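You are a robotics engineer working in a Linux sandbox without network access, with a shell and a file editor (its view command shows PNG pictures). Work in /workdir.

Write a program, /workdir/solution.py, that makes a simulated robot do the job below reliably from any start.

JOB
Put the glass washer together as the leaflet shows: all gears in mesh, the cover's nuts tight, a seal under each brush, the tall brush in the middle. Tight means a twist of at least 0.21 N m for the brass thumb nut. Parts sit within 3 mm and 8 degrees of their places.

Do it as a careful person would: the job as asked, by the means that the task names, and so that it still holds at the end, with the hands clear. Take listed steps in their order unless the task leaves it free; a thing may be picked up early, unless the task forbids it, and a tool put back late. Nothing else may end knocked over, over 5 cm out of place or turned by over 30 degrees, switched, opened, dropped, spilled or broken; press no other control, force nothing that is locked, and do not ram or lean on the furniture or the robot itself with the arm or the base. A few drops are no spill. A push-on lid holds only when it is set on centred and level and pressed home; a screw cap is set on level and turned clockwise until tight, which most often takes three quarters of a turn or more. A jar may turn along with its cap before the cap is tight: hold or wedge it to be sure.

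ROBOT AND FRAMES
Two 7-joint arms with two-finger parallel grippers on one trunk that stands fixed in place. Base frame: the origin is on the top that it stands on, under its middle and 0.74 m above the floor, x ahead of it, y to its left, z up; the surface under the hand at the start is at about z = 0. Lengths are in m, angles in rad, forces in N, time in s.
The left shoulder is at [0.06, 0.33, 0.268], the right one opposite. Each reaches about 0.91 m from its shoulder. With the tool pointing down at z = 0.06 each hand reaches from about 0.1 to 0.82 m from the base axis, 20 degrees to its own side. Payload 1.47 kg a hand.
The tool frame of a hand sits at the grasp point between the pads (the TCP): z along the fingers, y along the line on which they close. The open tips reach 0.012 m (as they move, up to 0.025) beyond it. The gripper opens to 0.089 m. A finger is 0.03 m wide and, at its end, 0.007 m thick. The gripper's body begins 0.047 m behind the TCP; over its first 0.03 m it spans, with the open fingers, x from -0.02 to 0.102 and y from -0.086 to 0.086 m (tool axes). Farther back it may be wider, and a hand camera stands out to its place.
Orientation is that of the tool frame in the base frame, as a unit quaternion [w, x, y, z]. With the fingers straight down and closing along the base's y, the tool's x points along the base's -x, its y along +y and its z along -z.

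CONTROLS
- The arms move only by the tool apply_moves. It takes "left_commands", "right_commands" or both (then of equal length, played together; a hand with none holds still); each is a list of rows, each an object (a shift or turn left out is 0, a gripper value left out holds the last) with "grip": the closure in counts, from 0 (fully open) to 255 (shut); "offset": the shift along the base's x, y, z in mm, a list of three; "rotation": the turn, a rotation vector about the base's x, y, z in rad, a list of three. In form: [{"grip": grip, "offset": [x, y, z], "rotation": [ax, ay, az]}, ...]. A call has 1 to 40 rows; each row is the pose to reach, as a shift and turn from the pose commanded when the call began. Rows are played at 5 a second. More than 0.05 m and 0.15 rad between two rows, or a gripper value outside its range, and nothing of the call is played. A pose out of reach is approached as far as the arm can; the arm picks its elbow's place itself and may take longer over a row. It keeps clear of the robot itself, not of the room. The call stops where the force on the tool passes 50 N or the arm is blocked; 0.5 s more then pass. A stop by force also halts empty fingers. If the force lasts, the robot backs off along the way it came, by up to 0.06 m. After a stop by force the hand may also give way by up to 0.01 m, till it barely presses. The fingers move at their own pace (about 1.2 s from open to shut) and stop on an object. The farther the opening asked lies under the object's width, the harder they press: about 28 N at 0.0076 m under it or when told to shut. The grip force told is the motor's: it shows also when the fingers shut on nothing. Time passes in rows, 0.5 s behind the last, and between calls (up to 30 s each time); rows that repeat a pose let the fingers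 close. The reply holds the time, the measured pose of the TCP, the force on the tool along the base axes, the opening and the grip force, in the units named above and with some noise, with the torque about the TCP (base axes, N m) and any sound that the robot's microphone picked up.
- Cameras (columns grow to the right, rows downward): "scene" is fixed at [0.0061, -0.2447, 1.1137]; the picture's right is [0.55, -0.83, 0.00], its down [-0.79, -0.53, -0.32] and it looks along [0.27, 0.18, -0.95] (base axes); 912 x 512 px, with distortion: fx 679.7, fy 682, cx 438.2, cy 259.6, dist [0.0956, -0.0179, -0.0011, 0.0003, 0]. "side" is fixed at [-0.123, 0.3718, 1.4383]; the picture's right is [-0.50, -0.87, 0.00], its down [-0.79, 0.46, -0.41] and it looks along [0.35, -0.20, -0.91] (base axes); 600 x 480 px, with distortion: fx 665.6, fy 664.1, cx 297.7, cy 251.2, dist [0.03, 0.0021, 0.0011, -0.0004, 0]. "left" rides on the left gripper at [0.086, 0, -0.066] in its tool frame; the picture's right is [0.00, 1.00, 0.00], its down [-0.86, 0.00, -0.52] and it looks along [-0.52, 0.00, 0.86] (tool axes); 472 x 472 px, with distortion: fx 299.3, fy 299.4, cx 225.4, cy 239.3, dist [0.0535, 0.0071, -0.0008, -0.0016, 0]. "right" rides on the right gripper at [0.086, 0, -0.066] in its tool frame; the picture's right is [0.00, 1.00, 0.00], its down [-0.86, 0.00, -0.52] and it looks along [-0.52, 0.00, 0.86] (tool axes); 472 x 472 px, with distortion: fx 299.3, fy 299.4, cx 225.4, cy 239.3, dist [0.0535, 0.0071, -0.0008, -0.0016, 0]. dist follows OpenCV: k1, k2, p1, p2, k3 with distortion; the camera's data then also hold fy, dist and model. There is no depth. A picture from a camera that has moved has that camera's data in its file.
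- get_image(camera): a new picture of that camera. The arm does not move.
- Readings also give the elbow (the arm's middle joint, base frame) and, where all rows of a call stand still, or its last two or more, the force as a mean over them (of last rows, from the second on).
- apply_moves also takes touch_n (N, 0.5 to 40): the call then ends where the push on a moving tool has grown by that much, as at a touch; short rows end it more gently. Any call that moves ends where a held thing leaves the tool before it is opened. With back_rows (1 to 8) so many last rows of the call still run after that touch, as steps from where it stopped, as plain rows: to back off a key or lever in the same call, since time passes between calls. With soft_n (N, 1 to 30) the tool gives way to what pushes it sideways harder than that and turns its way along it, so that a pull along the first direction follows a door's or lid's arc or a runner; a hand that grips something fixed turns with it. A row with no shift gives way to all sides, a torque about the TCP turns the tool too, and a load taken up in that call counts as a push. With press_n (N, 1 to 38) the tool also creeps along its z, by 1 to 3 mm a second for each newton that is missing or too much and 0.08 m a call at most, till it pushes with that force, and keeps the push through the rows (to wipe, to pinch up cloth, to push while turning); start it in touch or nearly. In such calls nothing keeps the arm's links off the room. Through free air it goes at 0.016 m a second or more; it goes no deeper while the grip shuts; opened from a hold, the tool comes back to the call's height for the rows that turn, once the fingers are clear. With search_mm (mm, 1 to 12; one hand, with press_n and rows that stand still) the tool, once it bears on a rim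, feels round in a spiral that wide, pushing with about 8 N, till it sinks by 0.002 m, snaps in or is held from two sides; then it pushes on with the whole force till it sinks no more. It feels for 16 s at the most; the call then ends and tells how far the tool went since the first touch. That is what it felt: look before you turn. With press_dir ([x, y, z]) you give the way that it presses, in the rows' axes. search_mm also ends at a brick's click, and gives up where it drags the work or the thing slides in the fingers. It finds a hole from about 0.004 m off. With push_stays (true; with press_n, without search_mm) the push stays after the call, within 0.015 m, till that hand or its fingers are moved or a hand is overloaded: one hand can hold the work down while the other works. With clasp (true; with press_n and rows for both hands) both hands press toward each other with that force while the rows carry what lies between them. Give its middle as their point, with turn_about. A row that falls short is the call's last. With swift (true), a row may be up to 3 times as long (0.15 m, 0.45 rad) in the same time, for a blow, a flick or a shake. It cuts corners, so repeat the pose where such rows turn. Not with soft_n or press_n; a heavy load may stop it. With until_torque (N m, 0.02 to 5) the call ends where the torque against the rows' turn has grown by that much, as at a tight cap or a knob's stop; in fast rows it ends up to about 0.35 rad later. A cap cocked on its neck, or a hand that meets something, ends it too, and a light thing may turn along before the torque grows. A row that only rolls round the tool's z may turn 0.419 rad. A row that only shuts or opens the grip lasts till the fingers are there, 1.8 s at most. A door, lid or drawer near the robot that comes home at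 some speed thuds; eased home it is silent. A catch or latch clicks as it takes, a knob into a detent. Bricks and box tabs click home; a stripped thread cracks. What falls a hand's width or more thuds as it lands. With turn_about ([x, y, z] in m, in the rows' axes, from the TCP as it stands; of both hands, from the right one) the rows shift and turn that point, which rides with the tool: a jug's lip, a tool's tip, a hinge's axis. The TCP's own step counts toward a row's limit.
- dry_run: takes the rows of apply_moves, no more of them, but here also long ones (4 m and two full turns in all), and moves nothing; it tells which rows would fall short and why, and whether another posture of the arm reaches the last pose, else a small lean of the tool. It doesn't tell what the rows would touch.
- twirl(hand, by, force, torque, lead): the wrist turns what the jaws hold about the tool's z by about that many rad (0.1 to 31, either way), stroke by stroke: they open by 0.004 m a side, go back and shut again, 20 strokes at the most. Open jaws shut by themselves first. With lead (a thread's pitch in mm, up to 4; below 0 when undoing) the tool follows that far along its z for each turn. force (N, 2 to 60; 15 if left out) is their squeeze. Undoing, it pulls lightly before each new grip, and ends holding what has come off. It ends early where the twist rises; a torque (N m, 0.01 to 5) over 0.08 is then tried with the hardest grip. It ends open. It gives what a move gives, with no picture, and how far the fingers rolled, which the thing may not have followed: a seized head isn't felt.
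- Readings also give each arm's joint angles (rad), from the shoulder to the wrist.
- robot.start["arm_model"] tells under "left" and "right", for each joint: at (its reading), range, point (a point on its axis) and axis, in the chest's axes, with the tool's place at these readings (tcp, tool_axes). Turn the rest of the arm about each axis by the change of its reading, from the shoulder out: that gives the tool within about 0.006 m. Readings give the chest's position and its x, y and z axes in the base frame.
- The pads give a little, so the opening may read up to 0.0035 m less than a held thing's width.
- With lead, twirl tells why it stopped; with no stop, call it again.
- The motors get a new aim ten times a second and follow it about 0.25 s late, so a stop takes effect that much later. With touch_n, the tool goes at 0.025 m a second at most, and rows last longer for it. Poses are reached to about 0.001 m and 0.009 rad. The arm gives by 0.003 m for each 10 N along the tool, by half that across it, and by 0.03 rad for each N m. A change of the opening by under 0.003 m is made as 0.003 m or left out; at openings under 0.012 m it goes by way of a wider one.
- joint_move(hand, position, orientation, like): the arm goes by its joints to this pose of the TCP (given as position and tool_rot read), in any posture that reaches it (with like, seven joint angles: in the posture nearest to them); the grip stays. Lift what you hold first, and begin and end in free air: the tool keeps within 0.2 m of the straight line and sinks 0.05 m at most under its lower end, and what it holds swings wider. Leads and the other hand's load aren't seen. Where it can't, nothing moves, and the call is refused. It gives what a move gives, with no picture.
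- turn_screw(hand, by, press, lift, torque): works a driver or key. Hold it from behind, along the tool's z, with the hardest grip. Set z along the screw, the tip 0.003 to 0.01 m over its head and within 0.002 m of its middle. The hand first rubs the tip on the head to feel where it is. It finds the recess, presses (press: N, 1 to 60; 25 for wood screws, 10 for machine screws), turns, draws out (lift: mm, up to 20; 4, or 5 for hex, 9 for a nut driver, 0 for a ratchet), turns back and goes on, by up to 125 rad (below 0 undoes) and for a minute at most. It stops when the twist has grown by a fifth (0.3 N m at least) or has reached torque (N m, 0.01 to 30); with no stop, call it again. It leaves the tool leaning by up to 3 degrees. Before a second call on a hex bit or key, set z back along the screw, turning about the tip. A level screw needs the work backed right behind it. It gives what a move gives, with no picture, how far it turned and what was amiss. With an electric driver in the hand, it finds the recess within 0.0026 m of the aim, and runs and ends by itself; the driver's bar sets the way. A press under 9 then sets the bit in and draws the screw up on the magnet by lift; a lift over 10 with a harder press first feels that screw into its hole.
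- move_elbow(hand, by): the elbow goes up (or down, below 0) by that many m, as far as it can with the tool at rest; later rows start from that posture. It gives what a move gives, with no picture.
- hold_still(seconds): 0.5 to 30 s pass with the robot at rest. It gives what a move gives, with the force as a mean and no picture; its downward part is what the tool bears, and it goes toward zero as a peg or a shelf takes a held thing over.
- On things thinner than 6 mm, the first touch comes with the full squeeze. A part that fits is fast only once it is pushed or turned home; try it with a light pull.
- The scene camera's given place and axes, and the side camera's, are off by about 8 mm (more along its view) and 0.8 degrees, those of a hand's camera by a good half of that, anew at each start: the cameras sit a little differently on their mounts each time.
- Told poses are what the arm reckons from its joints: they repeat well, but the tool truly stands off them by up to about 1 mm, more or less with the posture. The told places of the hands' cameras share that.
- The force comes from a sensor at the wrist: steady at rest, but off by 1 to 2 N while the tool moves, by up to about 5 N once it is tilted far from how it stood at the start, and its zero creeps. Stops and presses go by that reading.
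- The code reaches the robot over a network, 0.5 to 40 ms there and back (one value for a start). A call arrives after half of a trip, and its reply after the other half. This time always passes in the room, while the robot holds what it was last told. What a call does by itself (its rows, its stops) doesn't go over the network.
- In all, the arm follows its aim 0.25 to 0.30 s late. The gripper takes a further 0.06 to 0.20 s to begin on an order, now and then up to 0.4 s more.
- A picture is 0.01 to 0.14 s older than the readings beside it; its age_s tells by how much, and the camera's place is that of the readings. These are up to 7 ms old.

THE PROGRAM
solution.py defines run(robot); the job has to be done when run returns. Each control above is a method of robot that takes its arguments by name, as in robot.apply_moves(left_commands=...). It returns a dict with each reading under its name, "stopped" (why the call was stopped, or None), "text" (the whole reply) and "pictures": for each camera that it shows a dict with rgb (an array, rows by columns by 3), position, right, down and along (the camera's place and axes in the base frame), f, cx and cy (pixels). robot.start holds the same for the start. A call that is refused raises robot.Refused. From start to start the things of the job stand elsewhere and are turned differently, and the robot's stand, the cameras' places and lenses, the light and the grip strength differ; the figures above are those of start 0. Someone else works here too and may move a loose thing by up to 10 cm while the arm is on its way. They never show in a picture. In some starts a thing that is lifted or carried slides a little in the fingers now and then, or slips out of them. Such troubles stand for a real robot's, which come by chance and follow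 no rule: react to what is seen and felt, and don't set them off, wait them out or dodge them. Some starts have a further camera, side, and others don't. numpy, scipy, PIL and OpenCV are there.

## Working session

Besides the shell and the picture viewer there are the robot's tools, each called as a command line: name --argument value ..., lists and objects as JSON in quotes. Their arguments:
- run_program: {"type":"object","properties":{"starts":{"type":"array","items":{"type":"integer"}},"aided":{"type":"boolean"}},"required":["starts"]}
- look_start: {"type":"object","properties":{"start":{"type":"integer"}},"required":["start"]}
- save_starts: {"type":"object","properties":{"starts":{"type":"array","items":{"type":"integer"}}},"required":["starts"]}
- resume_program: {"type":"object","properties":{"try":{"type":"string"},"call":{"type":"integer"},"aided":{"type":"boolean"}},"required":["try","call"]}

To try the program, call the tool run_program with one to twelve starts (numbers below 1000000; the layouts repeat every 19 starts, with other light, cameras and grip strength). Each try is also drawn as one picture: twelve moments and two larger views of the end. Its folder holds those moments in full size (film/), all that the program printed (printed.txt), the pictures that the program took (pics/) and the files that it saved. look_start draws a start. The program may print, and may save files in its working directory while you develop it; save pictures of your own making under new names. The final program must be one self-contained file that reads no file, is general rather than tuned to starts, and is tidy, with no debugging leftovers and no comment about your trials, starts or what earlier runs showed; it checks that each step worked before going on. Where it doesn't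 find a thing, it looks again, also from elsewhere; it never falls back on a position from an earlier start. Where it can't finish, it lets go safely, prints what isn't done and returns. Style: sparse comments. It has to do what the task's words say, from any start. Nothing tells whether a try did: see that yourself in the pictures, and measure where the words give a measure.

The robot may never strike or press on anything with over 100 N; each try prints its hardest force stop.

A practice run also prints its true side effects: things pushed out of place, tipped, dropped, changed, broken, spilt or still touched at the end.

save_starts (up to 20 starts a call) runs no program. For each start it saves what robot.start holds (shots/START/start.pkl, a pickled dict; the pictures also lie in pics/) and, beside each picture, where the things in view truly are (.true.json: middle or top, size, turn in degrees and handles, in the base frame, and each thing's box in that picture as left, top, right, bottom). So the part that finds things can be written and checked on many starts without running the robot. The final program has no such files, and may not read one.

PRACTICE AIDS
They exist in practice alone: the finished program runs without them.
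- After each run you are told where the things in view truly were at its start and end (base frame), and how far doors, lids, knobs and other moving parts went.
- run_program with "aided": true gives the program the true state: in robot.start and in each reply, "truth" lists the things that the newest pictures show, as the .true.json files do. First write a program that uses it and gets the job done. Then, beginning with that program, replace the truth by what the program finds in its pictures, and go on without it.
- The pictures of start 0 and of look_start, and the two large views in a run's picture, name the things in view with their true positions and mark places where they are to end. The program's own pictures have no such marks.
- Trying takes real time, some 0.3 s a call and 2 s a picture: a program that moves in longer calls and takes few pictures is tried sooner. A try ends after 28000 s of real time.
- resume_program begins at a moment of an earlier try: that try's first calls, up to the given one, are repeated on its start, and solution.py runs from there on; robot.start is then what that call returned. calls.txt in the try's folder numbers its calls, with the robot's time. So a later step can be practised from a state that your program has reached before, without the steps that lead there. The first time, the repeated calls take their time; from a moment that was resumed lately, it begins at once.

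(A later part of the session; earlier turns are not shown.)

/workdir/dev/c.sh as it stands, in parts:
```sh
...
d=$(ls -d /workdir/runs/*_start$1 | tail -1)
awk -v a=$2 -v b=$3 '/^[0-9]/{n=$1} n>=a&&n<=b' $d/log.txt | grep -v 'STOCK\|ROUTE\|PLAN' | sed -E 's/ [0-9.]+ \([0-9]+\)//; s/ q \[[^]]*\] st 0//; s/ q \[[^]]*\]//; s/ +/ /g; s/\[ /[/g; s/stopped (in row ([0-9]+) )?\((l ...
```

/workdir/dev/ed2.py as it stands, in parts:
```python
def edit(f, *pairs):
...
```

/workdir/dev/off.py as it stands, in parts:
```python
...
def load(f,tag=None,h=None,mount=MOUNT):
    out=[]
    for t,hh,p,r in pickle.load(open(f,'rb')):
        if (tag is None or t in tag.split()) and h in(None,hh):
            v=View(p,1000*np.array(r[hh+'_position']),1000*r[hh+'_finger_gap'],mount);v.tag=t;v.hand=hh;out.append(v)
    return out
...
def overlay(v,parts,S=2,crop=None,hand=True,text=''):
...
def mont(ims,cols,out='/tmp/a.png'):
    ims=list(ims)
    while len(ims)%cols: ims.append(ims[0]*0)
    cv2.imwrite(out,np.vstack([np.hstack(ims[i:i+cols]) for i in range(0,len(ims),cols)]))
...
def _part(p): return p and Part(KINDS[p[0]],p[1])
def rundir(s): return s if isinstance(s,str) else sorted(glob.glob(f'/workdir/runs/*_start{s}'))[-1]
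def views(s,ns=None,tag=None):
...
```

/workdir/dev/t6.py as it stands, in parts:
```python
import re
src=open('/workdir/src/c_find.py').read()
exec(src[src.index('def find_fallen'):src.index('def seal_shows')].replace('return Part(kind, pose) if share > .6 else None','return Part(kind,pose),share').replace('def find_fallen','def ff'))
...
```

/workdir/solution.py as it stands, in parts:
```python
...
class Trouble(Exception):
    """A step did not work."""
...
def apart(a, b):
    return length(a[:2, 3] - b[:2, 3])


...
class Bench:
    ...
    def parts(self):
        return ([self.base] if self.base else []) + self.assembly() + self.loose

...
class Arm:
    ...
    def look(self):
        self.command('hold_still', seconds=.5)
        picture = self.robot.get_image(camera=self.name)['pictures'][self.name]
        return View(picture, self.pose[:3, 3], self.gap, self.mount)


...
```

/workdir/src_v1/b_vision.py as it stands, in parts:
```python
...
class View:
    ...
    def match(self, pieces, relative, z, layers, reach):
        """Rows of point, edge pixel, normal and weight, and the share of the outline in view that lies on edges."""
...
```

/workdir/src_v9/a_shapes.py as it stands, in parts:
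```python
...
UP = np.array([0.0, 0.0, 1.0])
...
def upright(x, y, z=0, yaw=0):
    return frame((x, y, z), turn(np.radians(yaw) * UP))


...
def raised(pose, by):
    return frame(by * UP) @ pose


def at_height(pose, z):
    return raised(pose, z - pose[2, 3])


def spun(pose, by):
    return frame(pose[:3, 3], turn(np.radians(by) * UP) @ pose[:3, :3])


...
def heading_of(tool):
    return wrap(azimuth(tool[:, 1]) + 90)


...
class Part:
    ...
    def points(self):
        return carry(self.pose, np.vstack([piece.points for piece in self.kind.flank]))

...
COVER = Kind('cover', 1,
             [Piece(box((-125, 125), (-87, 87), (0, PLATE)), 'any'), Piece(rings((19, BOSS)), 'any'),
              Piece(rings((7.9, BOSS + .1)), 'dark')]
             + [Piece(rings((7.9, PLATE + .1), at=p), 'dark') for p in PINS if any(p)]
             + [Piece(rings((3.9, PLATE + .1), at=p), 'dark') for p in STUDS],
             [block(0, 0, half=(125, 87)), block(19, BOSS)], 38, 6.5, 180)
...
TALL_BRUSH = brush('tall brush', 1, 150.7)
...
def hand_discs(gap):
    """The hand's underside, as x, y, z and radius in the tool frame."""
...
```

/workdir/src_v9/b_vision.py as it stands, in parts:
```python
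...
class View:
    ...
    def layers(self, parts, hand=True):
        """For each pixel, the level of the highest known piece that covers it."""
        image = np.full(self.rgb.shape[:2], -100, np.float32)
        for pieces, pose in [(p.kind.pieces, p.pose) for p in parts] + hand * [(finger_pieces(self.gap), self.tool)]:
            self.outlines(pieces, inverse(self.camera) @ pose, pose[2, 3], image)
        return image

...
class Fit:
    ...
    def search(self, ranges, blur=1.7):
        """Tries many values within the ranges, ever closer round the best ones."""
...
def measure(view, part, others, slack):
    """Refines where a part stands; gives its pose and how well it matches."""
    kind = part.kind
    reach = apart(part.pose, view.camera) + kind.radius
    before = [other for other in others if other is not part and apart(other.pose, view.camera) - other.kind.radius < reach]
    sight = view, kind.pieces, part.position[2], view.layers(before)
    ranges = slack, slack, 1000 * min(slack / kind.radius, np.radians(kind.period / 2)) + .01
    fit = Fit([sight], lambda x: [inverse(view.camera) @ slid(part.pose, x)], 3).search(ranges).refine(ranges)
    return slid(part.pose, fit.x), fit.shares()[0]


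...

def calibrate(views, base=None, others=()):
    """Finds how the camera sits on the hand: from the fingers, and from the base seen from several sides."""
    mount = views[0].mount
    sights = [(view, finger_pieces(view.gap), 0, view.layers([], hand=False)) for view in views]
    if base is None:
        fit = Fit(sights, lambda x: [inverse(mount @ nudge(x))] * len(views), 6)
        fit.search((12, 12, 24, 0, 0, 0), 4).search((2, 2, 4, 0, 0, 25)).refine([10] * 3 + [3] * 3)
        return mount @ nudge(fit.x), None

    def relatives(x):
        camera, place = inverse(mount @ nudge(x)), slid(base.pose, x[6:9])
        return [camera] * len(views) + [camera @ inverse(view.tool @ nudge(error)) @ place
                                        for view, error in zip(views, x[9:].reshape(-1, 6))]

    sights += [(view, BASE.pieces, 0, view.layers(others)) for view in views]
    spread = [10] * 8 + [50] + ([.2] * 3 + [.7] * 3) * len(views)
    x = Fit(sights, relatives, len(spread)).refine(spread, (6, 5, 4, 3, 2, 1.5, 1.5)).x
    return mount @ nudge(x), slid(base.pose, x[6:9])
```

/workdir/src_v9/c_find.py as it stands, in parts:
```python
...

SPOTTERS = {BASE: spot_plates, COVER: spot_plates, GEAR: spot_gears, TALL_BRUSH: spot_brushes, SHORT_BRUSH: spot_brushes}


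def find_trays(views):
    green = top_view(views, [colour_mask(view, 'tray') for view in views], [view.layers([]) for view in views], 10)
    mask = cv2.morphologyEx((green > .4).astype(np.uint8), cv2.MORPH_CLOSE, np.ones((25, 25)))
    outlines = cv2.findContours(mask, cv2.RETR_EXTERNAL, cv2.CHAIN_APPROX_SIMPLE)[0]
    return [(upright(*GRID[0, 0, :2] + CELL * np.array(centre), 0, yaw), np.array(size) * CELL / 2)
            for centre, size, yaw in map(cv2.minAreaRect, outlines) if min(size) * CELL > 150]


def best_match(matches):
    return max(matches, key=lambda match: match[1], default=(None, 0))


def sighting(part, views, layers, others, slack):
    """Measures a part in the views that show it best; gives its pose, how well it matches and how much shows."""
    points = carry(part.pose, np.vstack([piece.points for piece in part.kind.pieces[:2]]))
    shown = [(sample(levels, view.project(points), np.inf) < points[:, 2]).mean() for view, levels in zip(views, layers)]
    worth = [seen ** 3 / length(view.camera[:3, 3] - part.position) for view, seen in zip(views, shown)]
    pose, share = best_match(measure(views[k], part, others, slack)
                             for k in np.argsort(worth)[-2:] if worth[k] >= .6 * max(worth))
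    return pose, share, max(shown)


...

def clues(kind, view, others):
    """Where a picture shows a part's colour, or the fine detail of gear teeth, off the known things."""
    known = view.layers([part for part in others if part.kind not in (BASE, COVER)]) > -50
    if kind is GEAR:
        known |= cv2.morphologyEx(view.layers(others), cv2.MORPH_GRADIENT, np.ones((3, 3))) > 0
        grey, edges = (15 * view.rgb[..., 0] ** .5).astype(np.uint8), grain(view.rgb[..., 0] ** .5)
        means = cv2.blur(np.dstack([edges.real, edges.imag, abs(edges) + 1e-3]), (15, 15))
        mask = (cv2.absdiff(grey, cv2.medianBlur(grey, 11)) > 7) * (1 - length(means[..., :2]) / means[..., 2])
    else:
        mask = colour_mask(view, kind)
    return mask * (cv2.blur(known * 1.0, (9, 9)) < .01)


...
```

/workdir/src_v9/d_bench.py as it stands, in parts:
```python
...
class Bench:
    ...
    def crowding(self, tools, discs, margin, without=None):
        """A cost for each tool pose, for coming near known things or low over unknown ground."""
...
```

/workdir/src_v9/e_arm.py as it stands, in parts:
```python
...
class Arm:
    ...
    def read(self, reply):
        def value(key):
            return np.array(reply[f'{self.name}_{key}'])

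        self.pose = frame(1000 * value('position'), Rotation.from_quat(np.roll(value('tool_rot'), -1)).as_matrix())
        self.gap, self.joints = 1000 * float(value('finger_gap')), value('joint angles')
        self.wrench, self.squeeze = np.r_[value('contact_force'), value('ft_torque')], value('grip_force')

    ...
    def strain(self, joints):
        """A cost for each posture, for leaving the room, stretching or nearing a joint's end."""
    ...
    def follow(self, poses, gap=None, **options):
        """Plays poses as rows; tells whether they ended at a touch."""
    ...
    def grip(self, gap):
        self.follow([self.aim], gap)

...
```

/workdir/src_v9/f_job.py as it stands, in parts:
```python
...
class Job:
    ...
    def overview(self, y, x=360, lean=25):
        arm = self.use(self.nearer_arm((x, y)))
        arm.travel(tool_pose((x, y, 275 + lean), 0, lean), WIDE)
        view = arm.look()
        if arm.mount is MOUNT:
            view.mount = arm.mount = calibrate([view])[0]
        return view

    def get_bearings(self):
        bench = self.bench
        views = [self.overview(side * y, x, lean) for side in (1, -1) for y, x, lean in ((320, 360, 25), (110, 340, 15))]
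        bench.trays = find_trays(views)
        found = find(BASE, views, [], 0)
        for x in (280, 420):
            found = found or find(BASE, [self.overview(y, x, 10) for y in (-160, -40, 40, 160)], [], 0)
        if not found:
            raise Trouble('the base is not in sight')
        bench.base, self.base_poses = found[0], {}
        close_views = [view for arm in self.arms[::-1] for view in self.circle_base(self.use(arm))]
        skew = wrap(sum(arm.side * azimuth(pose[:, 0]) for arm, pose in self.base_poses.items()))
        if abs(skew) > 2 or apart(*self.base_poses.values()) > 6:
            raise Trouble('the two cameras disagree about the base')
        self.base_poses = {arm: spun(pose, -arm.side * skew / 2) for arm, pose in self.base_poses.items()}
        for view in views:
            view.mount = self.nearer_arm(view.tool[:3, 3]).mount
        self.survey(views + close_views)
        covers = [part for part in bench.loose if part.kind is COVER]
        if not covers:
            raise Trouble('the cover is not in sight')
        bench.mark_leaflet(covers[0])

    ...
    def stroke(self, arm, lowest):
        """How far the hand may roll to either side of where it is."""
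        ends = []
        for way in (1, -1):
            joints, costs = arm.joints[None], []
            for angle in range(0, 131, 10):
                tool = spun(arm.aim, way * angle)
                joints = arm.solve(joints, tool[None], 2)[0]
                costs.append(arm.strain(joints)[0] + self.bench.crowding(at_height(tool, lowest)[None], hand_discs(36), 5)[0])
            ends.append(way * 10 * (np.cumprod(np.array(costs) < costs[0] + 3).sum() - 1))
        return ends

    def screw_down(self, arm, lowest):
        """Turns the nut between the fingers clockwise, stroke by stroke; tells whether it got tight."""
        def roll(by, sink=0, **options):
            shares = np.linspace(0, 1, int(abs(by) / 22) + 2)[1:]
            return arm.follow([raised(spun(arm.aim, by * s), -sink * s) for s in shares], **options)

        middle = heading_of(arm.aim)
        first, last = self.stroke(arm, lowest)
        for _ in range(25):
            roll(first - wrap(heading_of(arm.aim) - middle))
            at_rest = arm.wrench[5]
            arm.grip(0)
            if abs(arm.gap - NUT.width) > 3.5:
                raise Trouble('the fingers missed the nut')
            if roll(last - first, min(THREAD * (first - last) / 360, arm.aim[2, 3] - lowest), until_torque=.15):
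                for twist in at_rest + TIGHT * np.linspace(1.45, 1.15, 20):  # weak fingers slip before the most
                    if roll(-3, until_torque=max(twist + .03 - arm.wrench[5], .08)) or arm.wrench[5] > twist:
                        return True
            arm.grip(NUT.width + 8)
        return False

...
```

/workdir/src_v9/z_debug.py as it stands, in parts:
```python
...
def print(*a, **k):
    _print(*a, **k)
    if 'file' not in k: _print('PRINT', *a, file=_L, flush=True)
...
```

View /tmp/a.png

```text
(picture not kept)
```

```bash
cd /workdir; for s in 311 307 315; do echo == $s; grep -B5 -A1 -E 'fit/tighten/grip' runs/029_start$s/log.txt | grep -E 'screw_down|tighten/grip' | sed -E 's/ \([0-9]+\)//; s/ q \[[^]]*\]//; s/ +/ /g; s/fit\/tighten\///; s/screw_down\///; s/\(right hand\)//' | cut -c1-210; done
```

```text
== 311
233 369.2 r grip [286.5 51.6 123.5] h69.6/0.3 gap 35.5 g 0.0 F [ 0. 0.2 -0.1] M 0.01 st 0 
267 440.2 r roll [285.7 52.2 103.4] h-160.2/-0.0 gap 35.9 g 0.1 F [-0.1 -0.1 -0.1] M 0.00 st 0 
268 441.6 r grip [286.2 51.8 103.5] h-160.5/-0.0 gap 28.1 g 22.8 F [0.7 0. 0.1] M 0.01 st 0 
269 443.4 r roll [285.8 51.3 103.2] h91.9/-0.1 gap 26.1 g 22.6 F [-0.2 0.7 -0.3] M -0.18 st 0 stopped in row 6 : the torque grew by the amount asked; the commanded pose is now the measured one 
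270 444.2 r roll [285.8 51.4 103.2] h90.2/-0.1 gap 26.1 g 23.0 F [0. 0. 0.] M 0.26 st 0 
271 445.0 r roll [285.8 51.4 103.1] h88.9/-0.1 gap 26.1 g 23.1 F [-0.7 0.4 0.2] M -0.21 st 0 stopped in row 1 : the torque grew by the amount asked; the commanded pose is now the measured one 
272 446.0 r grip [285.8 51.4 103.1] h89.4/-0.1 gap 36.3 g 0.1 F [-0.1 0.1 0.1] M 0.01 st 0 
302 488.7 r grip [491.9 50. 123.3] h49.8/-0.3 gap 36.3 g 0.1 F [-0.3 0.1 -0.1] M 0.00 st 0 
365 582.4 r grip [491.9 50. 103. ] h179.7/-0.2 gap 26.1 g 22.4 F [-0.2 0.3 -0.2] M 0.03 st 0 
366 584.9 r roll [492.4 50.1 102.6] h49.7/-0.2 gap 26.1 g 23.0 F [-0.6 0.3 -0.2] M -0.06 st 0 stopped in row 6 : the torque grew by the amount asked; the commanded pose is now the measured one 
367 585.7 r roll [492.4 50.2 102.6] h47.6/-0.3 gap 26.1 g 22.7 F [-0.5 0. -0.2] M 0.22 st 0 
368 586.4 r roll [492.4 50.1 102.6] h44.4/-0.1 gap 26.1 g 23.0 F [-0.2 0.3 -0.3] M 0.27 st 0 
369 587.5 r roll [492.5 50.2 102.6] h41.4/-0.1 gap 26.1 g 23.1 F [-0.2 0.2 -0.1] M -0.01 st 0 stopped in row 1 : the torque grew by the amount asked; the commanded pose is now the measured one 
370 588.7 r grip [492.5 50.1 102.5] h41.5/-0.1 gap 36.3 g 0.0 F [-0.4 0.1 -0.1] M 0.01 st 0 
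== 307
210 319.0 r grip [418.3 163.6 124.2] h50.2/0.0 gap 36.4 g 0.0 F [ 0.3 -0.2 0. ] M -0.01 st 0 
244 387.8 r roll [417.7 163.1 103.6] h-179.5/-0.2 gap 36.0 g 0.0 F [-0.3 0.1 -0.1] M -0.02 st 0 
245 388.9 r grip [417.7 163. 103.6] h-179.7/-0.2 gap 26.0 g 22.1 F [ 0.3 -0.5 0.2] M -0.01 st 0 
246 390.6 r roll [418. 163.1 103.4] h87.1/-0.1 gap 26.0 g 21.7 F [ 0.2 -0.2 -0.1] M -0.24 st 0 stopped in row 6 : the torque grew by the amount asked; the commanded pose is now the measured one 
247 391.4 r roll [418. 163.3 103.4] h85.3/-0.1 gap 26.0 g 22.1 F [ 0.4 -0.1 0.1] M 0.26 st 0 
248 392.3 r roll [418.1 163.2 103.4] h83.4/-0.1 gap 26.0 g 22.2 F [0.1 0.4 0. ] M -0.15 st 0 stopped in row 1 : the torque grew by the amount asked; the commanded pose is now the measured one 
249 393.4 r grip [418.1 163.2 103.3] h83.4/-0.1 gap 36.4 g 0.1 F [ 0.2 0. -0.1] M -0.01 st 0 
277 429.7 r grip [225.1 92. 124.3] h60.3/0.1 gap 36.4 g 0.1 F [ 0.2 -0.1 -0.1] M -0.02 st 0 
310 495.7 r grip [225.3 92.6 102.8] h-69.6/0.0 gap 36.0 g 0.1 F [ 0.1 0. -0.2] M -0.02 st 0 
311 498.7 r roll [224.6 92.4 102.8] h-169.6/-0.1 gap 36.0 g 0.0 F [ 0.5 0.3 -0.2] M -0.02 st 0 
312 499.8 r grip [225.7 92.2 103.2] h-169.6/-0.1 gap 26.0 g 21.8 F [ 0.6 0.1 -0.2] M -0.01 st 0 
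313 501.5 r roll [224.5 92.2 102.9] h94.5/-0.2 gap 26.0 g 21.4 F [ 0.1 2.4 -0.2] M -0.04 st 0 stopped in row 6 : the torque grew by the amount asked; the commanded pose is now the measured one 
314 502.6 r roll [224.6 92.1 103.1] h91.9/-0.0 gap 26.0 g 22.1 F [ 0.2 1.3 -0.2] M -0.09 st 0 stopped in row 1 : the torque grew by the amount asked; the commanded pose is now the measured one 
315 503.6 r grip [224.6 92. 102.9] h91.9/-0.0 gap 36.4 g 0.1 F [ 0.2 0. -0.2] M -0.02 st 0 
== 315
256 401.7 r grip [366.4 116.2 125.1] h55.0/0.0 gap 36.1 g 0.1 F [-0.1 0.6 0.2] M 0.00 st 0 
289 470.0 r grip [366.4 116.3 103.5] h-74.8/-0.1 gap 36.1 g 0.1 F [-0.1 0.4 0.1] M 0.00 st 0 
290 473.0 r roll [366.6 116.3 103.3] h-174.7/0.0 gap 35.6 g 0.0 F [0.1 0.5 0.1] M -0.01 st 0 
291 474.4 r grip [366.5 116.5 103.5] h-174.8/-0.0 gap 26.8 g 27.8 F [0. 0.7 0.4] M -0.01 st 0 
292 476.0 r roll [366.2 116.2 103.2] h99.4/0.2 gap 26.0 g 27.9 F [-0.8 0.8 0.2] M -0.23 st 0 stopped in row 6 : the torque grew by the amount asked; the commanded pose is now the measured one 
293 476.8 r roll [366.1 116.3 103.2] h97.5/0.2 gap 26.0 g 27.5 F [-0.1 0.2 0. ] M 0.34 st 0 
294 477.9 r grip [366.2 116.3 103.2] h96.8/0.2 gap 36.3 g 0.0 F [-0.2 0.3 0.2] M 0.00 st 0 
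325 519.8 r grip [367.2 -89.3 124.9] h29.9/-0.1 gap 36.1 g 0.0 F [-0.2 0.2 -0.1] M 0.00 st 0 
359 592.2 r roll [367.2 -89.6 103.8] h160.0/0.0 gap 36.1 g 0.0 F [-0.3 0.5 0. ] M 0.00 st 0 
360 593.6 r grip [367. -89.5 103.8] h159.9/-0.0 gap 26.8 g 28.1 F [-1.4 -1.1 0.6] M 0.01 st 0 
361 595.3 r roll [366.9 -89.7 103.6] h67.7/-0.3 gap 26.0 g 27.8 F [-0.6 0.4 -0.1] M -0.09 st 0 stopped in row 6 : the torque grew by the amount asked; the commanded pose is now the measured one 
362 596.1 r roll [366.9 -89.7 103.6] h65.7/-0.3 gap 26.0 g 28.2 F [ 0.3 -0.2 0.1] M 0.21 st 0 
363 597.0 r roll [366.9 -89.7 103.5] h63.9/-0.3 gap 26.0 g 27.9 F [-0.9 0.9 0.3] M -0.16 st 0 stopped in row 1 : the torque grew by the amount asked; the commanded pose is now the measured one 
364 597.9 r grip [366.9 -89.7 103.5] h64.4/-0.3 gap 36.3 g 0.1 F [-0.3 0.5 0. ] M 0.00 st 0 
```

```bash
cd /workdir; python - <<'E'
import glob,re
def seqs(pat):
    for f in sorted(glob.glob(f'/workdir/runs/{pat}_*/log.txt')):
        L=[l for l in open(f) if l[0].isdigit()];cur=[]
        for l in L:
            if 'roll' in l and (cur or 'torque grew' in l):
                cur.append((float(re.search(r' g (\S+)',l)[1]),float(re.search(r' M (\S+)',l)[1]),'torque grew' in l,float(re.search(r' h(-?[\d.]+)',l)[1]),float(re.search(r' gap (\S+)',l)[1])))
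            elif cur: yield f.split('/')[3],cur;cur=[]
for n,c in list(seqs('012'))[:14]: print(n[9:],c[0][0],' '.join('%d%s'%(100*m,'*'*s) for g,m,s,h,gap in c))
print()
import collections
S=list(seqs('02[2479]'))
for n,c in S:
    if c[0][0]<24 or len(c)>5: print(n[9:],c[0][0],' '.join('%d%s'%(round(100*m),'*'*s) for g,m,s,h,gap in c),end=' | ')
print(len(S),sum(c[-1][2] for n,c in S), min(c[0][0] for n,c in S))
E
grep -l crack runs/*/log.txt
```

```text
38 15.4 15*
38 16.7 2*
39 18.5 -8*
39 18.1 -9*
39 18.0 -10*
39 17.8 -6*
39 18.4 -6*
39 17.8 -5*
39 17.3 -6*
39 17.9 -6*
39 18.0 -5*
39 15.7 -12*
41 16.0 -14*
41 15.8 0*

106 25.8 0* 27 23 19 17 12 6 3 1 -5 -13 14 -17* | 106 25.4 -3* 26 22 20 17 11 3 4 -2 -2 -12 10 -20* | 109 26.8 1* 25 25 18 13 12 9 6 1 -4 -8 -2 25 -22* | 110 28.5 -3* 26 23 12 14 10 1 -2 -3 -9 22 -17* | 111 22.7 -5* 32 | 111 22.9 -25* 33 | 81 27.4 -3* 28 24 25 17 13 9 7 2 -3 -11 3 -13* | 83 28.0 -12* 28 25 20 15 11 9 4 -1 -7 0 29 | 113 19.8 -21* 25 26 -24* | 113 19.9 -20* 4 -1 -4 20 -17* | 115 22.7 0* 19 19 14 10 9 4 0 -2 -9 -10 23 -1* | 115 22.6 -24* -11 20 -12* | 119 27.8 4* 3 3 5 -1 0 20 -17* | 120 28.0 -1* -1 3 3 -5 13 16 5 29 | 128 20.0 -9* 24 29 -18* | 128 19.5 -10* -5 12 29 8* | 129 28.0 -2* 3 1 -2 0 4 7 13 -8* | 131 19.4 -9* 17 28 -10* | 131 19.8 -20* 3 -2 -4 22 -12* | 135 28.2 -7* 6 5 0 -5 -11 11 12 22 25 25 -23* | 307 21.7 -24* 26 -15* | 307 21.4 -4* -9* | 311 22.6 -18* 26 -21* | 311 23.0 -6* 22 27 -1* | 313 27.8 -31* 4 1 -8 11 -10* | 318 25.5 -29* 7 2 -2 -7 27 -9* | 94 45 19.4
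```

```bash
cd /workdir; python - <<'E'
import glob,re,collections,numpy as np
for f in sorted(glob.glob('runs/0[12][0-9]_*/log.txt')):
    if int(f[5:8])<19: continue
    L=open(f).read().split('\n');B={}
    for i,l in enumerate(L):
        m=re.match(r'  MEASURE (\d+) ([a-z ]+) slack (6|18) (\[[^\]]*\]).*share ([\d.]+)',l)
        if m: B[m[1],m[2]]=max(B.get((m[1],m[2]),(0,)),(float(m[5]),i,m[4]))
    for (n,k),(v,i,p) in B.items():
        if .41<v<.67:
            nxt=[l for l in L[i:i+22] if l.startswith('PRINT')]
            print(f[5:-8],n,k,v,re.sub(r'\.\d*| +',' ',p),nxt[:1])
E
```

```text
019_start58 188 nut 0.45 [ 445  -236  5  ] ['PRINT Setback: the nut is not where it was seen']
019_start65 54 pinion 0.46 [ 371  -365  5  ] ['PRINT Setback: the pinion is not where it was seen']
019_start68 53 pinion 0.47 [ 303  -379  5  ] ['PRINT Setback: the pinion is not where it was seen']
020_start66 165 gear 0.43 [ 344  -199  5  ] ['PRINT the gear is not where it was seen']
021_start72 70 gear 0.54 [ 137  -483  0  ] []
022_start110 210 gear 0.54 [ 137  -482  0  ] []
022_start81 567 short brush 0.5 [263  113  5  ] []
023_start0 242 nut 0.59 [ 486  -249  5  ] []
023_start0 264 nut 0.54 [ 472  -242  5  ] []
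023_start1 188 cover 0.53 [420  311  5  ] []
023_start1 243 nut 0.59 [483  -33  0  ] []
023_start16 137 gear 0.45 [ 284  -546  0  ] []
023_start16 163 gear 0.47 [ 286  -549  0  ] []
023_start16 239 gear 0.49 [ 285  -546  0  ] []
023_start2 256 short brush 0.42 [ 408  -112  0  ] []
023_start4 198 nut 0.52 [ 426  -299  5  ] []
023_start8 310 short brush 0.45 [457  -16  0  ] ['PRINT sim 487 s, real 851 s, cpu 71 s']
023_start9 206 gear 0.42 [305  -24  0  ] []
024_start114 624 short brush 0.44 [278  442  5  ] ['PRINT Setback: the short brush is not where it was seen']
024_start114 747 short brush 0.51 [284  451  5  ] ['PRINT Setback: the fingers missed the short brush']
024_start114 886 short brush 0.46 [283  452  5  ] ['PRINT Setback: the short brush is not where it was seen']
024_start118 701 tall brush 0.66 [ 407  -446  5  ] ['PRINT sim 1026 s, real 2986 s, cpu 64 s']
025_start0 97 pinion 0.52 [ 356  -287  5  ] []
025_start17 525 gear 0.49 [ 269  -270  5 ] ['PRINT 4 the gear is not where it was seen']
025_start17 610 gear 0.57 [ 287  -270  5  ] ['PRINT 5 X gear']
025_start18 464 short brush 0.56 [ 307  -142  5 ] []
025_start18 662 short brush 0.48 [433  470  30 ] ['PRINT 16 the short brush is not where it was seen']
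025_start2 337 gear 0.45 [ 308  -127  0  ] ['PRINT 5 the gear is not where it was seen']
025_start3 583 short brush 0.55 [467  74  24 ] []
025_start3 613 short brush 0.62 [488  382  32 ] []
025_start3 738 short brush 0.64 [273  401  30 ] []
025_start3 1034 tall brush 0.65 [ 454  -181  19 ] ['PRINT 18 the tall brush is not where it was seen']
025_start3 1048 tall brush 0.45 [371  393  5 ] ['PRINT 18 the tall brush is not where it was seen']
025_start5 490 gear 0.66 [ 350  -280  5  ] ['PRINT 5 the hand met something at the gear']
025_start6 209 cover 0.43 [466  239  0  ] ['PRINT 6 the cover is not where it was seen']
025_start6 255 cover 0.45 [466  239  0  ] ['PRINT 6 the cover is not where it was seen']
025_start6 390 nut 0.42 [495  20  0  ] ['PRINT 8 the nut is not where it was seen']
025_start6 402 nut 0.44 [495  20  0  ] ['PRINT 8 the nut is not where it was seen']
025_start6 415 nut 0.42 [495  20  0  ] ['PRINT 8 the nut is not where it was seen']
025_start8 191 cover 0.47 [402  308  5  ] ['PRINT 6 the cover is not where it was seen']
025_start8 203 cover 0.43 [402  308  5  ] ['PRINT 6 the cover is not where it was seen']
025_start9 73 pinion 0.54 [ 375  -140  5  ] []
026_start17 167 gear 0.54 [ 282  -138  0  ] ['PRINT 5 the hand met something at the gear']
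026_start17 186 gear 0.57 [ 284  -138  0  ] ['PRINT 5 X gear']
026_start2 178 gear 0.52 [ 271  -149  5  ] ['PRINT 5 X gear']
026_start3 168 nut 0.44 [ 507  -191  5  ] ['PRINT 7 the nut is not where it was seen']
026_start4 725 short brush 0.64 [204  272  5  ] ['PRINT 17 X short brush']
026_start5 128 gear 0.59 [ 304  -297  5  ] []
026_start8 143 gear 0.61 [ 298  -205  5  ] []
026_start8 396 cover 0.5 [380  251  5  ] ['PRINT 6 the cover is not where it was seen']
026_start9 582 nut 0.57 [551  -98  0  ] ['PRINT 7 the nut is not in the hand as it should be']
027_start128 532 short brush 0.51 [210  388  5  ] []
027_start129 103 gear 0.63 [ 137  -482  0  ] []
028_start201 1500 short brush 0.58 [439  274  5  ] ['PRINT 17 the hand met something at the short brush']
028_start201 1630 short brush 0.44 [432  273  5  ] ['PRINT 17 the short brush is not where it was seen']
028_start205 98 pinion 0.59 [ 308  -144  5  ] []
028_start205 146 gear 0.59 [ 138  -482  0  ] ['PRINT 1 X gear']
028_start205 274 gear 0.5 [ 72  -472  0  ] ['PRINT 5 the hand met something at the gear']
028_start215 275 gear 0.64 [ 325  -142  5  ] []
028_start215 297 gear 0.57 [ 299  -135  16 ] ['PRINT 3 X gear']
028_start218 637 gear 0.65 [344  -65  5  ] []
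029_start312 53 pinion 0.5 [ 372  -363  5  ] []
029_start318 552 short brush 0.43 [ 515  -362  0  ] ['PRINT Setback: the short brush is not where it was seen']
```

```bash
cd /workdir/dev; ./py <<'E'
import re
ims=[]
for s,n in ((312,53),(81,567),(128,532),(110,210)):
    d=rundir(s);v=list(views(s,[n]).values())[0]
    R={r['n']:r for r in pickle.load(open(d+'/views.pkl','rb'))}[n]
    L=[l for l in open(d+'/log.txt') if l.startswith(f'  MEASURE {n} ')];print(*[re.sub(' +',' ',l) for l in L],end='')
    m=max((re.match(r'  MEASURE \d+ ([a-z ]+) slack \d+ \[([^\]]*)\].*share ([\d.]+)',l) for l in L),key=lambda m:float(m[3]))
    p=Part(KINDS[m[1]],upright(*np.array(m[2].split(),float)));others=[off._part(q) for q in R['parts']]
    a=overlay(v,[p],S=2,crop=(p.position+p.kind.height*.6*UP,330),text=str(s))
    for k in range(2):
        p.pose,sh=measure(v,p,others,18);print('  again',p.position,round(sh,2))
    ims+=[a,overlay(v,[p],S=2,crop=(p.position+p.kind.height*.6*UP,330))]
mont(ims,4)
E
```

```text
 MEASURE 53 pinion slack 6 [ 361.3 -376.02 5. ] moved [6.53 6.79] -6.00 share 0.43
  MEASURE 53 pinion slack 18 [ 372.86 -363.15 5. ] moved [18.09 19.65] -16.25 share 0.50
  again [ 372.07 -358.33    5.  ] 0.82
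  again [ 372.06 -358.33    5.  ] 0.82
 MEASURE 567 short brush slack 6 [263.56 113.75 5. ] moved [ 2.88 -2.73] -0.00 share 0.50
  MEASURE 567 short brush slack 18 [263.57 113.78 5. ] moved [ 2.89 -2.7 ] -0.00 share 0.50
  again [263.61 113.78   5.  ] 0.46
  again [263.61 113.79   5.  ] 0.46
 MEASURE 532 short brush slack 6 [210.88 388.55 5. ] moved [4.91 2.74] 0.00 share 0.51
  MEASURE 532 short brush slack 18 [210.86 388.54 5. ] moved [4.89 2.73] 0.00 share 0.50
  again [210.92 388.58   5.  ] 0.51
  again [210.89 388.55   5.  ] 0.5
 MEASURE 210 gear slack 6 [ 137.56 -482.78 0. ] moved [ 0.28 -0.08] -0.10 share 0.54
  MEASURE 210 gear slack 18 [ 137.58 -482.82 0. ] moved [ 0.3 -0.12] -0.12 share 0.54
  again [ 137.54 -482.72    0.  ] 0.54
  again [ 137.55 -482.77    0.  ] 0.54
```

View /tmp/a.png

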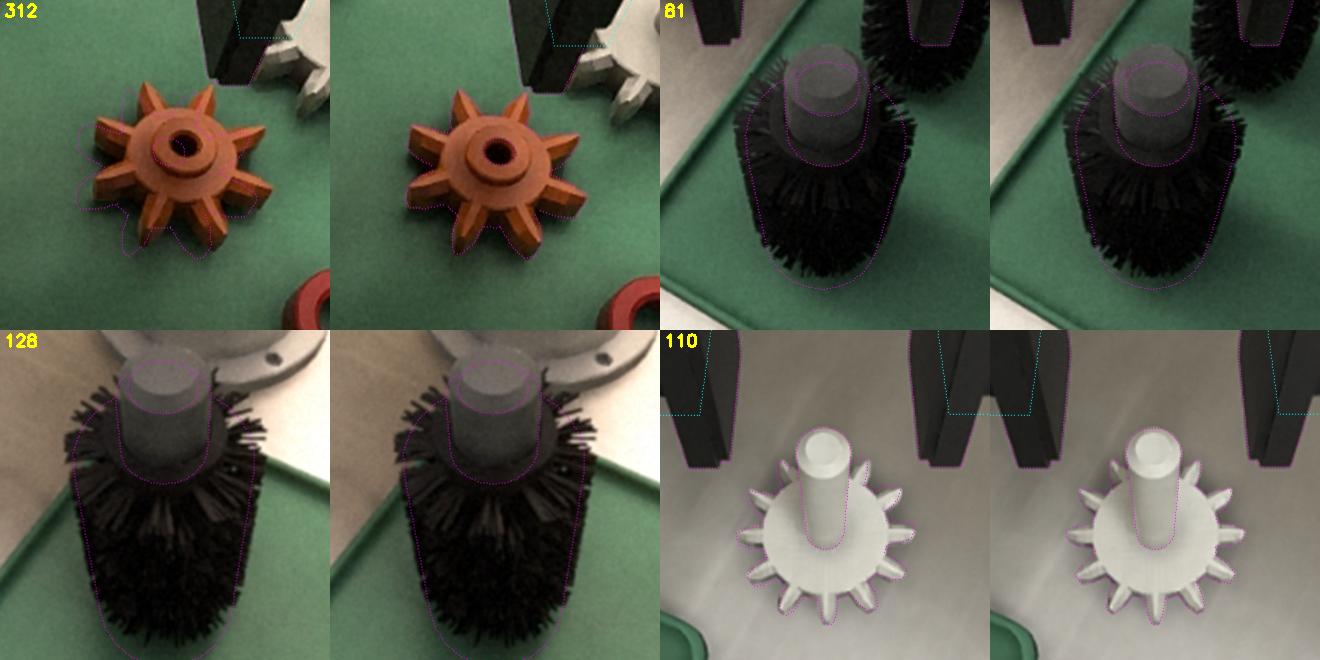

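```bash
cd /workdir/dev; ./py <<'E'
import re
for f in sorted(glob.glob('/workdir/runs/02[124679]_*/log.txt')+glob.glob('/workdir/runs/028_*/log.txt')):
    L=open(f).read().split('\n');B={};d=f[:-8]
    for i,l in enumerate(L):
        m=re.match(r'  MEASURE (\d+) ([a-z ]+) slack (6|18) \[([^\]]*)\].*share ([\d.]+)',l)
        if m: B[int(m[1]),m[2]]=max(B.get((int(m[1]),m[2]),(0,)),(float(m[5]),i,m[4]))
    for (n,k),(sh,i,p) in B.items():
        if sh<.66:
            try:
                v=list(views(d,[n]).values())[0];R={r['n']:r for r in pickle.load(open(d+'/views.pkl','rb'))}[n]
            except Exception as e: continue
            others=[off._part(q) for q in R['parts']];K=KINDS[k];P=np.array(p.split(),float)
            pose,s0=best_match(measure(v,Part(K,upright(*P,y)),others,3) for y in np.arange(0,max(K.period,1),8 if K is not COVER else 3))
            res=[measure(v,Part(K,raised(pose,by)),others,10) for by in (-5,-2.5,0,2.5,5,10)]
            nxt=[l for l in L[i:i+14] if l.startswith('PRINT')]
            print(d[-12:],n,k,P.round(),sh,[int(100*r[1]) for r in res],nxt[0][6:45] if nxt else '')
E
```

```text
/021_start72 70 gear [ 138. -483.    0.] 0.54 [36, 40, 50, 56, 56, 60] 
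/021_start74 93 gear [ 233. -295.    5.] 0.34 [34, 37, 34, 37, 35, 38] Setback: the gear is not where it was s
022_start106 109 gear [ 215. -289.    5.] 0.21 [31, 32, 33, 29, 25, 24] Setback: the gear is not where it was s
022_start110 210 gear [ 138. -483.    0.] 0.54 [0, 0, 53, 55, 52, 30] 
/022_start81 159 gear [ 332. -293.    5.] 0.21 [34, 36, 28, 21, 21, 22] Setback: the gear is not where it was s
/022_start81 567 short brush [264. 114.   5.] 0.5 [38, 45, 45, 82, 87, 54] 
024_start112 440 seal [ 406. -185.    5.] 0.38 [29, 29, 20, 30, 30, 33] Setback: the seal is not where it was s
024_start114 624 short brush [279. 442.   5.] 0.44 [48, 47, 43, 45, 46, 40] Setback: the short brush is not where i
024_start114 747 short brush [284. 452.   5.] 0.51 [46, 54, 41, 49, 45, 49] Setback: the fingers missed the short b
024_start114 886 short brush [284. 452.   5.] 0.46 [45, 43, 40, 43, 46, 45] Setback: the short brush is not where i
024_start117 440 seal [446. -40.   5.] 0.26 [25, 22, 23, 26, 25, 13] Setback: the seal is not where it was s
024_start120 57 pinion [ 309. -215.    5.] 0.27 [39, 44, 41, 48, 46, 39] Setback: the pinion is not where it was
/026_start17 167 gear [ 283. -138.    0.] 0.54 [51, 54, 54, 46, 52, 52] 5 the hand met something at the gear
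/026_start17 186 gear [ 285. -139.    0.] 0.57 [56, 56, 52, 55, 47, 52] 5 X gear
/026_start17 469 cover [371. 220.   5.] 0.38 [34, 34, 37, 34, 51, 28] 6 the cover is not where it was seen
s/026_start2 178 gear [ 272. -149.    5.] 0.52 [50, 49, 49, 50, 50, 47] 5 X gear
s/026_start3 168 nut [ 507. -192.    5.] 0.44 [50, 43, 92, 92, 72, 50] 7 the nut is not where it was seen
s/026_start4 725 short brush [205. 273.   5.] 0.64 [59, 64, 65, 65, 56, 39] 17 X short brush
s/026_start5 128 gear [ 305. -298.    5.] 0.59 [57, 60, 59, 52, 53, 81] 
s/026_start8 143 gear [ 298. -205.    5.] 0.61 [60, 57, 62, 55, 55, 80] 
s/026_start8 396 cover [381. 252.   5.] 0.5 [39, 40, 49, 52, 59, 40] 6 the cover is not where it was seen
s/026_start9 582 nut [551. -98.   0.] 0.57 [81, 77, 56, 60, 55, 44] 
027_start128 532 short brush [211. 389.   5.] 0.51 [62, 60, 50, 80, 65, 42] 
027_start129 71 pinion [ 274. -395.    5.] 0.23 [28, 25, 20, 23, 28, 29] Setback: the pinion is not where it was
027_start129 103 gear [ 137. -483.    0.] 0.63 [68, 71, 64, 51, 51, 30] 
028_start200 57 pinion [ 298. -323.    5.] 0.36 [59, 74, 82, 82, 71, 40] 0 the pinion is not where it was seen
028_start201 1500 short brush [440. 275.   5.] 0.58 [50, 58, 58, 55, 38, 39] 17 the hand met something at the short 
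028_start201 1630 short brush [432. 274.   5.] 0.44 [57, 51, 55, 59, 53, 39] 17 the short brush is not where it was 
028_start202 57 gear [ 212. -365.    0.] 0.27 [35, 32, 34, 30, 31, 32] 1 the gear is not where it was seen
028_start204 331 gear [172. -27.   5.] 0.23 [25, 21, 23, 22, 24, 24] 4 the gear is not where it was seen
028_start205 98 pinion [ 308. -145.    5.] 0.59 [56, 56, 55, 56, 54, 42] 
028_start205 146 gear [ 138. -483.    0.] 0.59 [68, 65, 59, 57, 60, 50] 1 X gear
028_start205 274 gear [  72. -473.    0.] 0.5 [45, 41, 43, 43, 39, 44] 5 the hand met something at the gear
028_start206 181 short brush [241. 129.   5.] 0.32 [28, 30, 28, 24, 18, 24] 5 the short brush is not where it was s
028_start206 261 short brush [244. 135.   5.] 0.17 [17, 17, 16, 16, 15, 17] 5 the short brush is not where it was s
028_start215 275 gear [ 325. -143.    5.] 0.64 [68, 67, 63, 77, 73, 58] 
028_start215 297 gear [ 299. -135.   17.] 0.57 [69, 60, 59, 52, 53, 51] 3 X gear
028_start218 637 gear [345. -65.   5.] 0.65 [50, 58, 63, 66, 64, 53] 
029_start312 53 pinion [ 373. -363.    5.] 0.5 [68, 78, 82, 77, 63, 47] 
029_start315 129 gear [ 317. -298.    5.] 0.35 [50, 53, 73, 76, 57, 51] Setback: the gear is not where it was s
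029_start316 75 gear [ 208. -361.    0.] 0.21 [21, 21, 20, 21, 21, 22] Setback: the gear is not where it was s
029_start318 500 seal [ 354. -252.    5.] 0.36 [28, 25, 35, 32, 32, 38] Setback: the seal is not where it was s
029_start318 552 short brush [ 516. -363.    0.] 0.43 [47, 45, 38, 39, 46, 46] Setback: the short brush is not where i
```

```bash
cd /workdir/dev; python - <<'E'
from ed2 import *
edit('c_find.py',
("""def clues(kind, view, others):""","""def find_again(view, part, others):
    \"\"\"The pose of a part in a close view, where it may have shifted or come to stand on something; None if gone.\"\"\"
    pose, share = best_match(measure(view, part, others, slack) for slack in (6, 18))
    for by in (0, 4, -4):
        if share < .68:
            other = measure(view, Part(part.kind, raised(pose, by)), others, 10)
            pose, share = other if other[1] > max(share + .12, .68) else (pose, share)
    return pose if share >= (.42 if apart(pose, part.pose) < 1.5 else .5) else None


def clues(kind, view, others):"""))
edit('f_job.py',
("""            view = arm.look()
            pose, share = best_match(measure(view, part, bench.parts(), slack) for slack in (6, 18))
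            if share < .5:
""","""            pose = find_again(arm.look(), part, bench.parts())
            if pose is None:
"""),
("""or arm.wrench[5] > twist:
                        return True
""","""or arm.wrench[5] > twist:
                        roll(-2.5)  # a stopped hand springs back
                        return True
"""),
("""        bench.trays = find_trays(views)
""","""        bench.trays = find_trays(views)
        if not bench.trays:
            raise Trouble('the trays are not in sight')
"""))
edit('b_vision.py',
("def calibrate(views, base=None, others=()):","def calibrate(views, base=None):"),
("view.layers(others)) for view in views]\n    spread","view.layers([])) for view in views]\n    spread"))
E
cd ..; python dev/build.py final; awk 'length>120{print FILENAME": "FNR": "length}' src/[a-y]*.py; python -m pyflakes solution.py 2>&1 | head; python - <<'E'
import ast,collections,re
src=open('/workdir/solution.py').read();T=ast.parse(src)
names=[n.name for n in ast.walk(T) if isinstance(n,(ast.FunctionDef,ast.ClassDef))]
names+=[t.id for n in T.body if isinstance(n,ast.Assign) for x in n.targets for t in ast.walk(x) if isinstance(t,ast.Name)]
names+=[n.attr for n in ast.walk(T) if isinstance(n,ast.Attribute) and isinstance(n.ctx,ast.Store)]
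print([n for n in set(names) if len(re.findall(r'\b'+n+r'\b',src))<2])
for f in ast.walk(T):
    if isinstance(f,ast.FunctionDef):
        st={n.id for n in ast.walk(f) if isinstance(n,ast.Name) and isinstance(n.ctx,ast.Store)}|{a.arg for a in f.args.args}
        ld={n.id for n in ast.walk(f) if isinstance(n,ast.Name) and isinstance(n.ctx,ast.Load)}
        if st-ld-{'_','self'}: print(f.name,st-ld)
E
grep -n '#' solution.py | grep -v '# ----' | cut -c1-170
```

```text
1700 lines
src/b_vision.py: 201: 124
src/c_find.py: 110: 121
src/c_find.py: 128: 121
src/f_job.py: 130: 121
src/f_job.py: 446: 126
python3.13: No module named pyflakes
[]
spot_gears {'kind'}
117:    level: float = None     # higher pieces hide lower ones
118:    foot: float = -np.inf   # the outline counts from this height up
130:    blocks: list       # the room that it takes up
131:    width: float = 0   # between the pads
132:    hold: float = 0    # height of the fingertips over its underside
133:    period: float = 0  # turn that maps it onto itself, 0 if it is round
134:    play: float = 2    # how far over its seat it may seem to stop
135:    flank: list = None  # its pieces as they look from the side
143:        self.least_lean = -55 if self.tall else -35  # beyond that the camera meets the ground
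243:BY_THE_BULK = {GEAR: replace(GEAR, width=63, hold=-8),  # other ways to hold them when they lie
769:NICHE_WIDTH, NICHE_FRONT, NICHE_HEIGHT = 490, 303, 607  # room that the arms may count on, before they see more
779:        self.fitted = []  # posed in the frame of the base
783:        self.pegs = []  # left bare by the brushes
784:        self.snags = []  # tool poses of grasps that failed
785:        self.doubted = []  # places where a close look did not find the part
880:        self.load = None  # posed in the tool frame
881:        self.barred = []  # postures in which the arm met something
937:        # Leaning far back with the wrist wound up, the arm would swing its elbow out by itself.
1035:        if 'left the tool' in stopped:  # also told when a light hold merely eases
1134:TIGHT = 0.21          # N m
1135:SEATED = 2.4          # how far off its height a nut or seal may be felt
1136:FLAT, FORK = 8, 16.5  # openings that cover a shaft's tip, and that straddle it
1185:        self.base_poses = {}  # as each arm reckons it
1437:        bench.snags.append(grasp())  # till the fingers are round the part
1482:            beyond = 0 if kind is SEAL else 7  # a seal would tip between the pads
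1549:            # A cocked seal comes level when its top is drawn toward the high side.
1594:                for twist in at_rest + TIGHT * np.linspace(1.45, 1.15, 20):  # weak fingers slip before the most
1596:                        roll(-2.5)  # a stopped hand springs back
```

```bash
cd /workdir/dev; python - <<'E'
from ed2 import *
edit('b_vision.py',
("""    before = [other for other in others if other is not part and apart(other.pose, view.camera) - other.kind.radius < reach]
""","""    before = [other for other in others
              if other is not part and apart(other.pose, view.camera) - other.kind.radius < reach]
"""))
edit('c_find.py',
("""GEAR: spot_gears, TALL_BRUSH""","""GEAR: spot_gears,
            TALL_BRUSH"""),
("""< points[:, 2]).mean() for view, levels in zip(views, layers)]""","""< points[:, 2]).mean()
             for view, levels in zip(views, layers)]"""))
edit('f_job.py',
("""        views = [self.overview(side * y, x, lean) for side in (1, -1) for y""","""        views = [self.overview(side * y, x, lean)
                 for side in (1, -1) for y"""),
("""                costs.append(arm.strain(joints)[0] + self.bench.crowding(at_height(tool, lowest)[None], hand_discs(36), 5)[0])
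""","""                crowding = self.bench.crowding(at_height(tool, lowest)[None], hand_discs(36), 5)
                costs.append(arm.strain(joints)[0] + crowding[0])
"""))
E
cat > xn.py <<'E'

# experiment: how much twist does the tightened nut take before it turns on
def _run(robot):
    job = Job(robot); arm = job.arms[1]
    def nut():
        r = robot.get_image(camera='right')
        return [(t['name'], t.get('yaw'), t.get('centre')) for t in r.get('truth', []) if 'nut' in t['name']]
    print(nut())
    print('rest', arm.wrench[5]); arm.grip(0); print('gap', arm.gap, arm.wrench[5], round(heading_of(arm.pose), 2))
    for k in range(14):
        arm.follow([spun(arm.aim, -.3), spun(arm.aim, -.6), spun(arm.aim, -.6)])
        print(round(heading_of(arm.aim), 2), round(heading_of(arm.pose), 2), arm.wrench[5], end=' | ')
    arm.grip(36); print(nut())
E
cd ..; cat dev/build.py; python dev/build.py dev/xn.py; sed -n 313,317p runs/029_start307/calls.txt
```

```text
import glob,sys
files=sorted(glob.glob('/workdir/src/[a-y]_*.py'))+([] if 'final' in sys.argv else ['/workdir/src/z_debug.py'])+[a for a in sys.argv[1:] if a.endswith('.py')]
s=''.join(open(f).read() for f in files);compile(s,'solution.py','exec');open('/workdir/solution.py','w').write(s);print(len(s.splitlines()),'lines')
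1763 lines
313 501.5 s apply_moves
314 502.6 s apply_moves
315 503.6 s apply_moves
316 504.5 s apply_moves
317 505.3 s apply_moves
```

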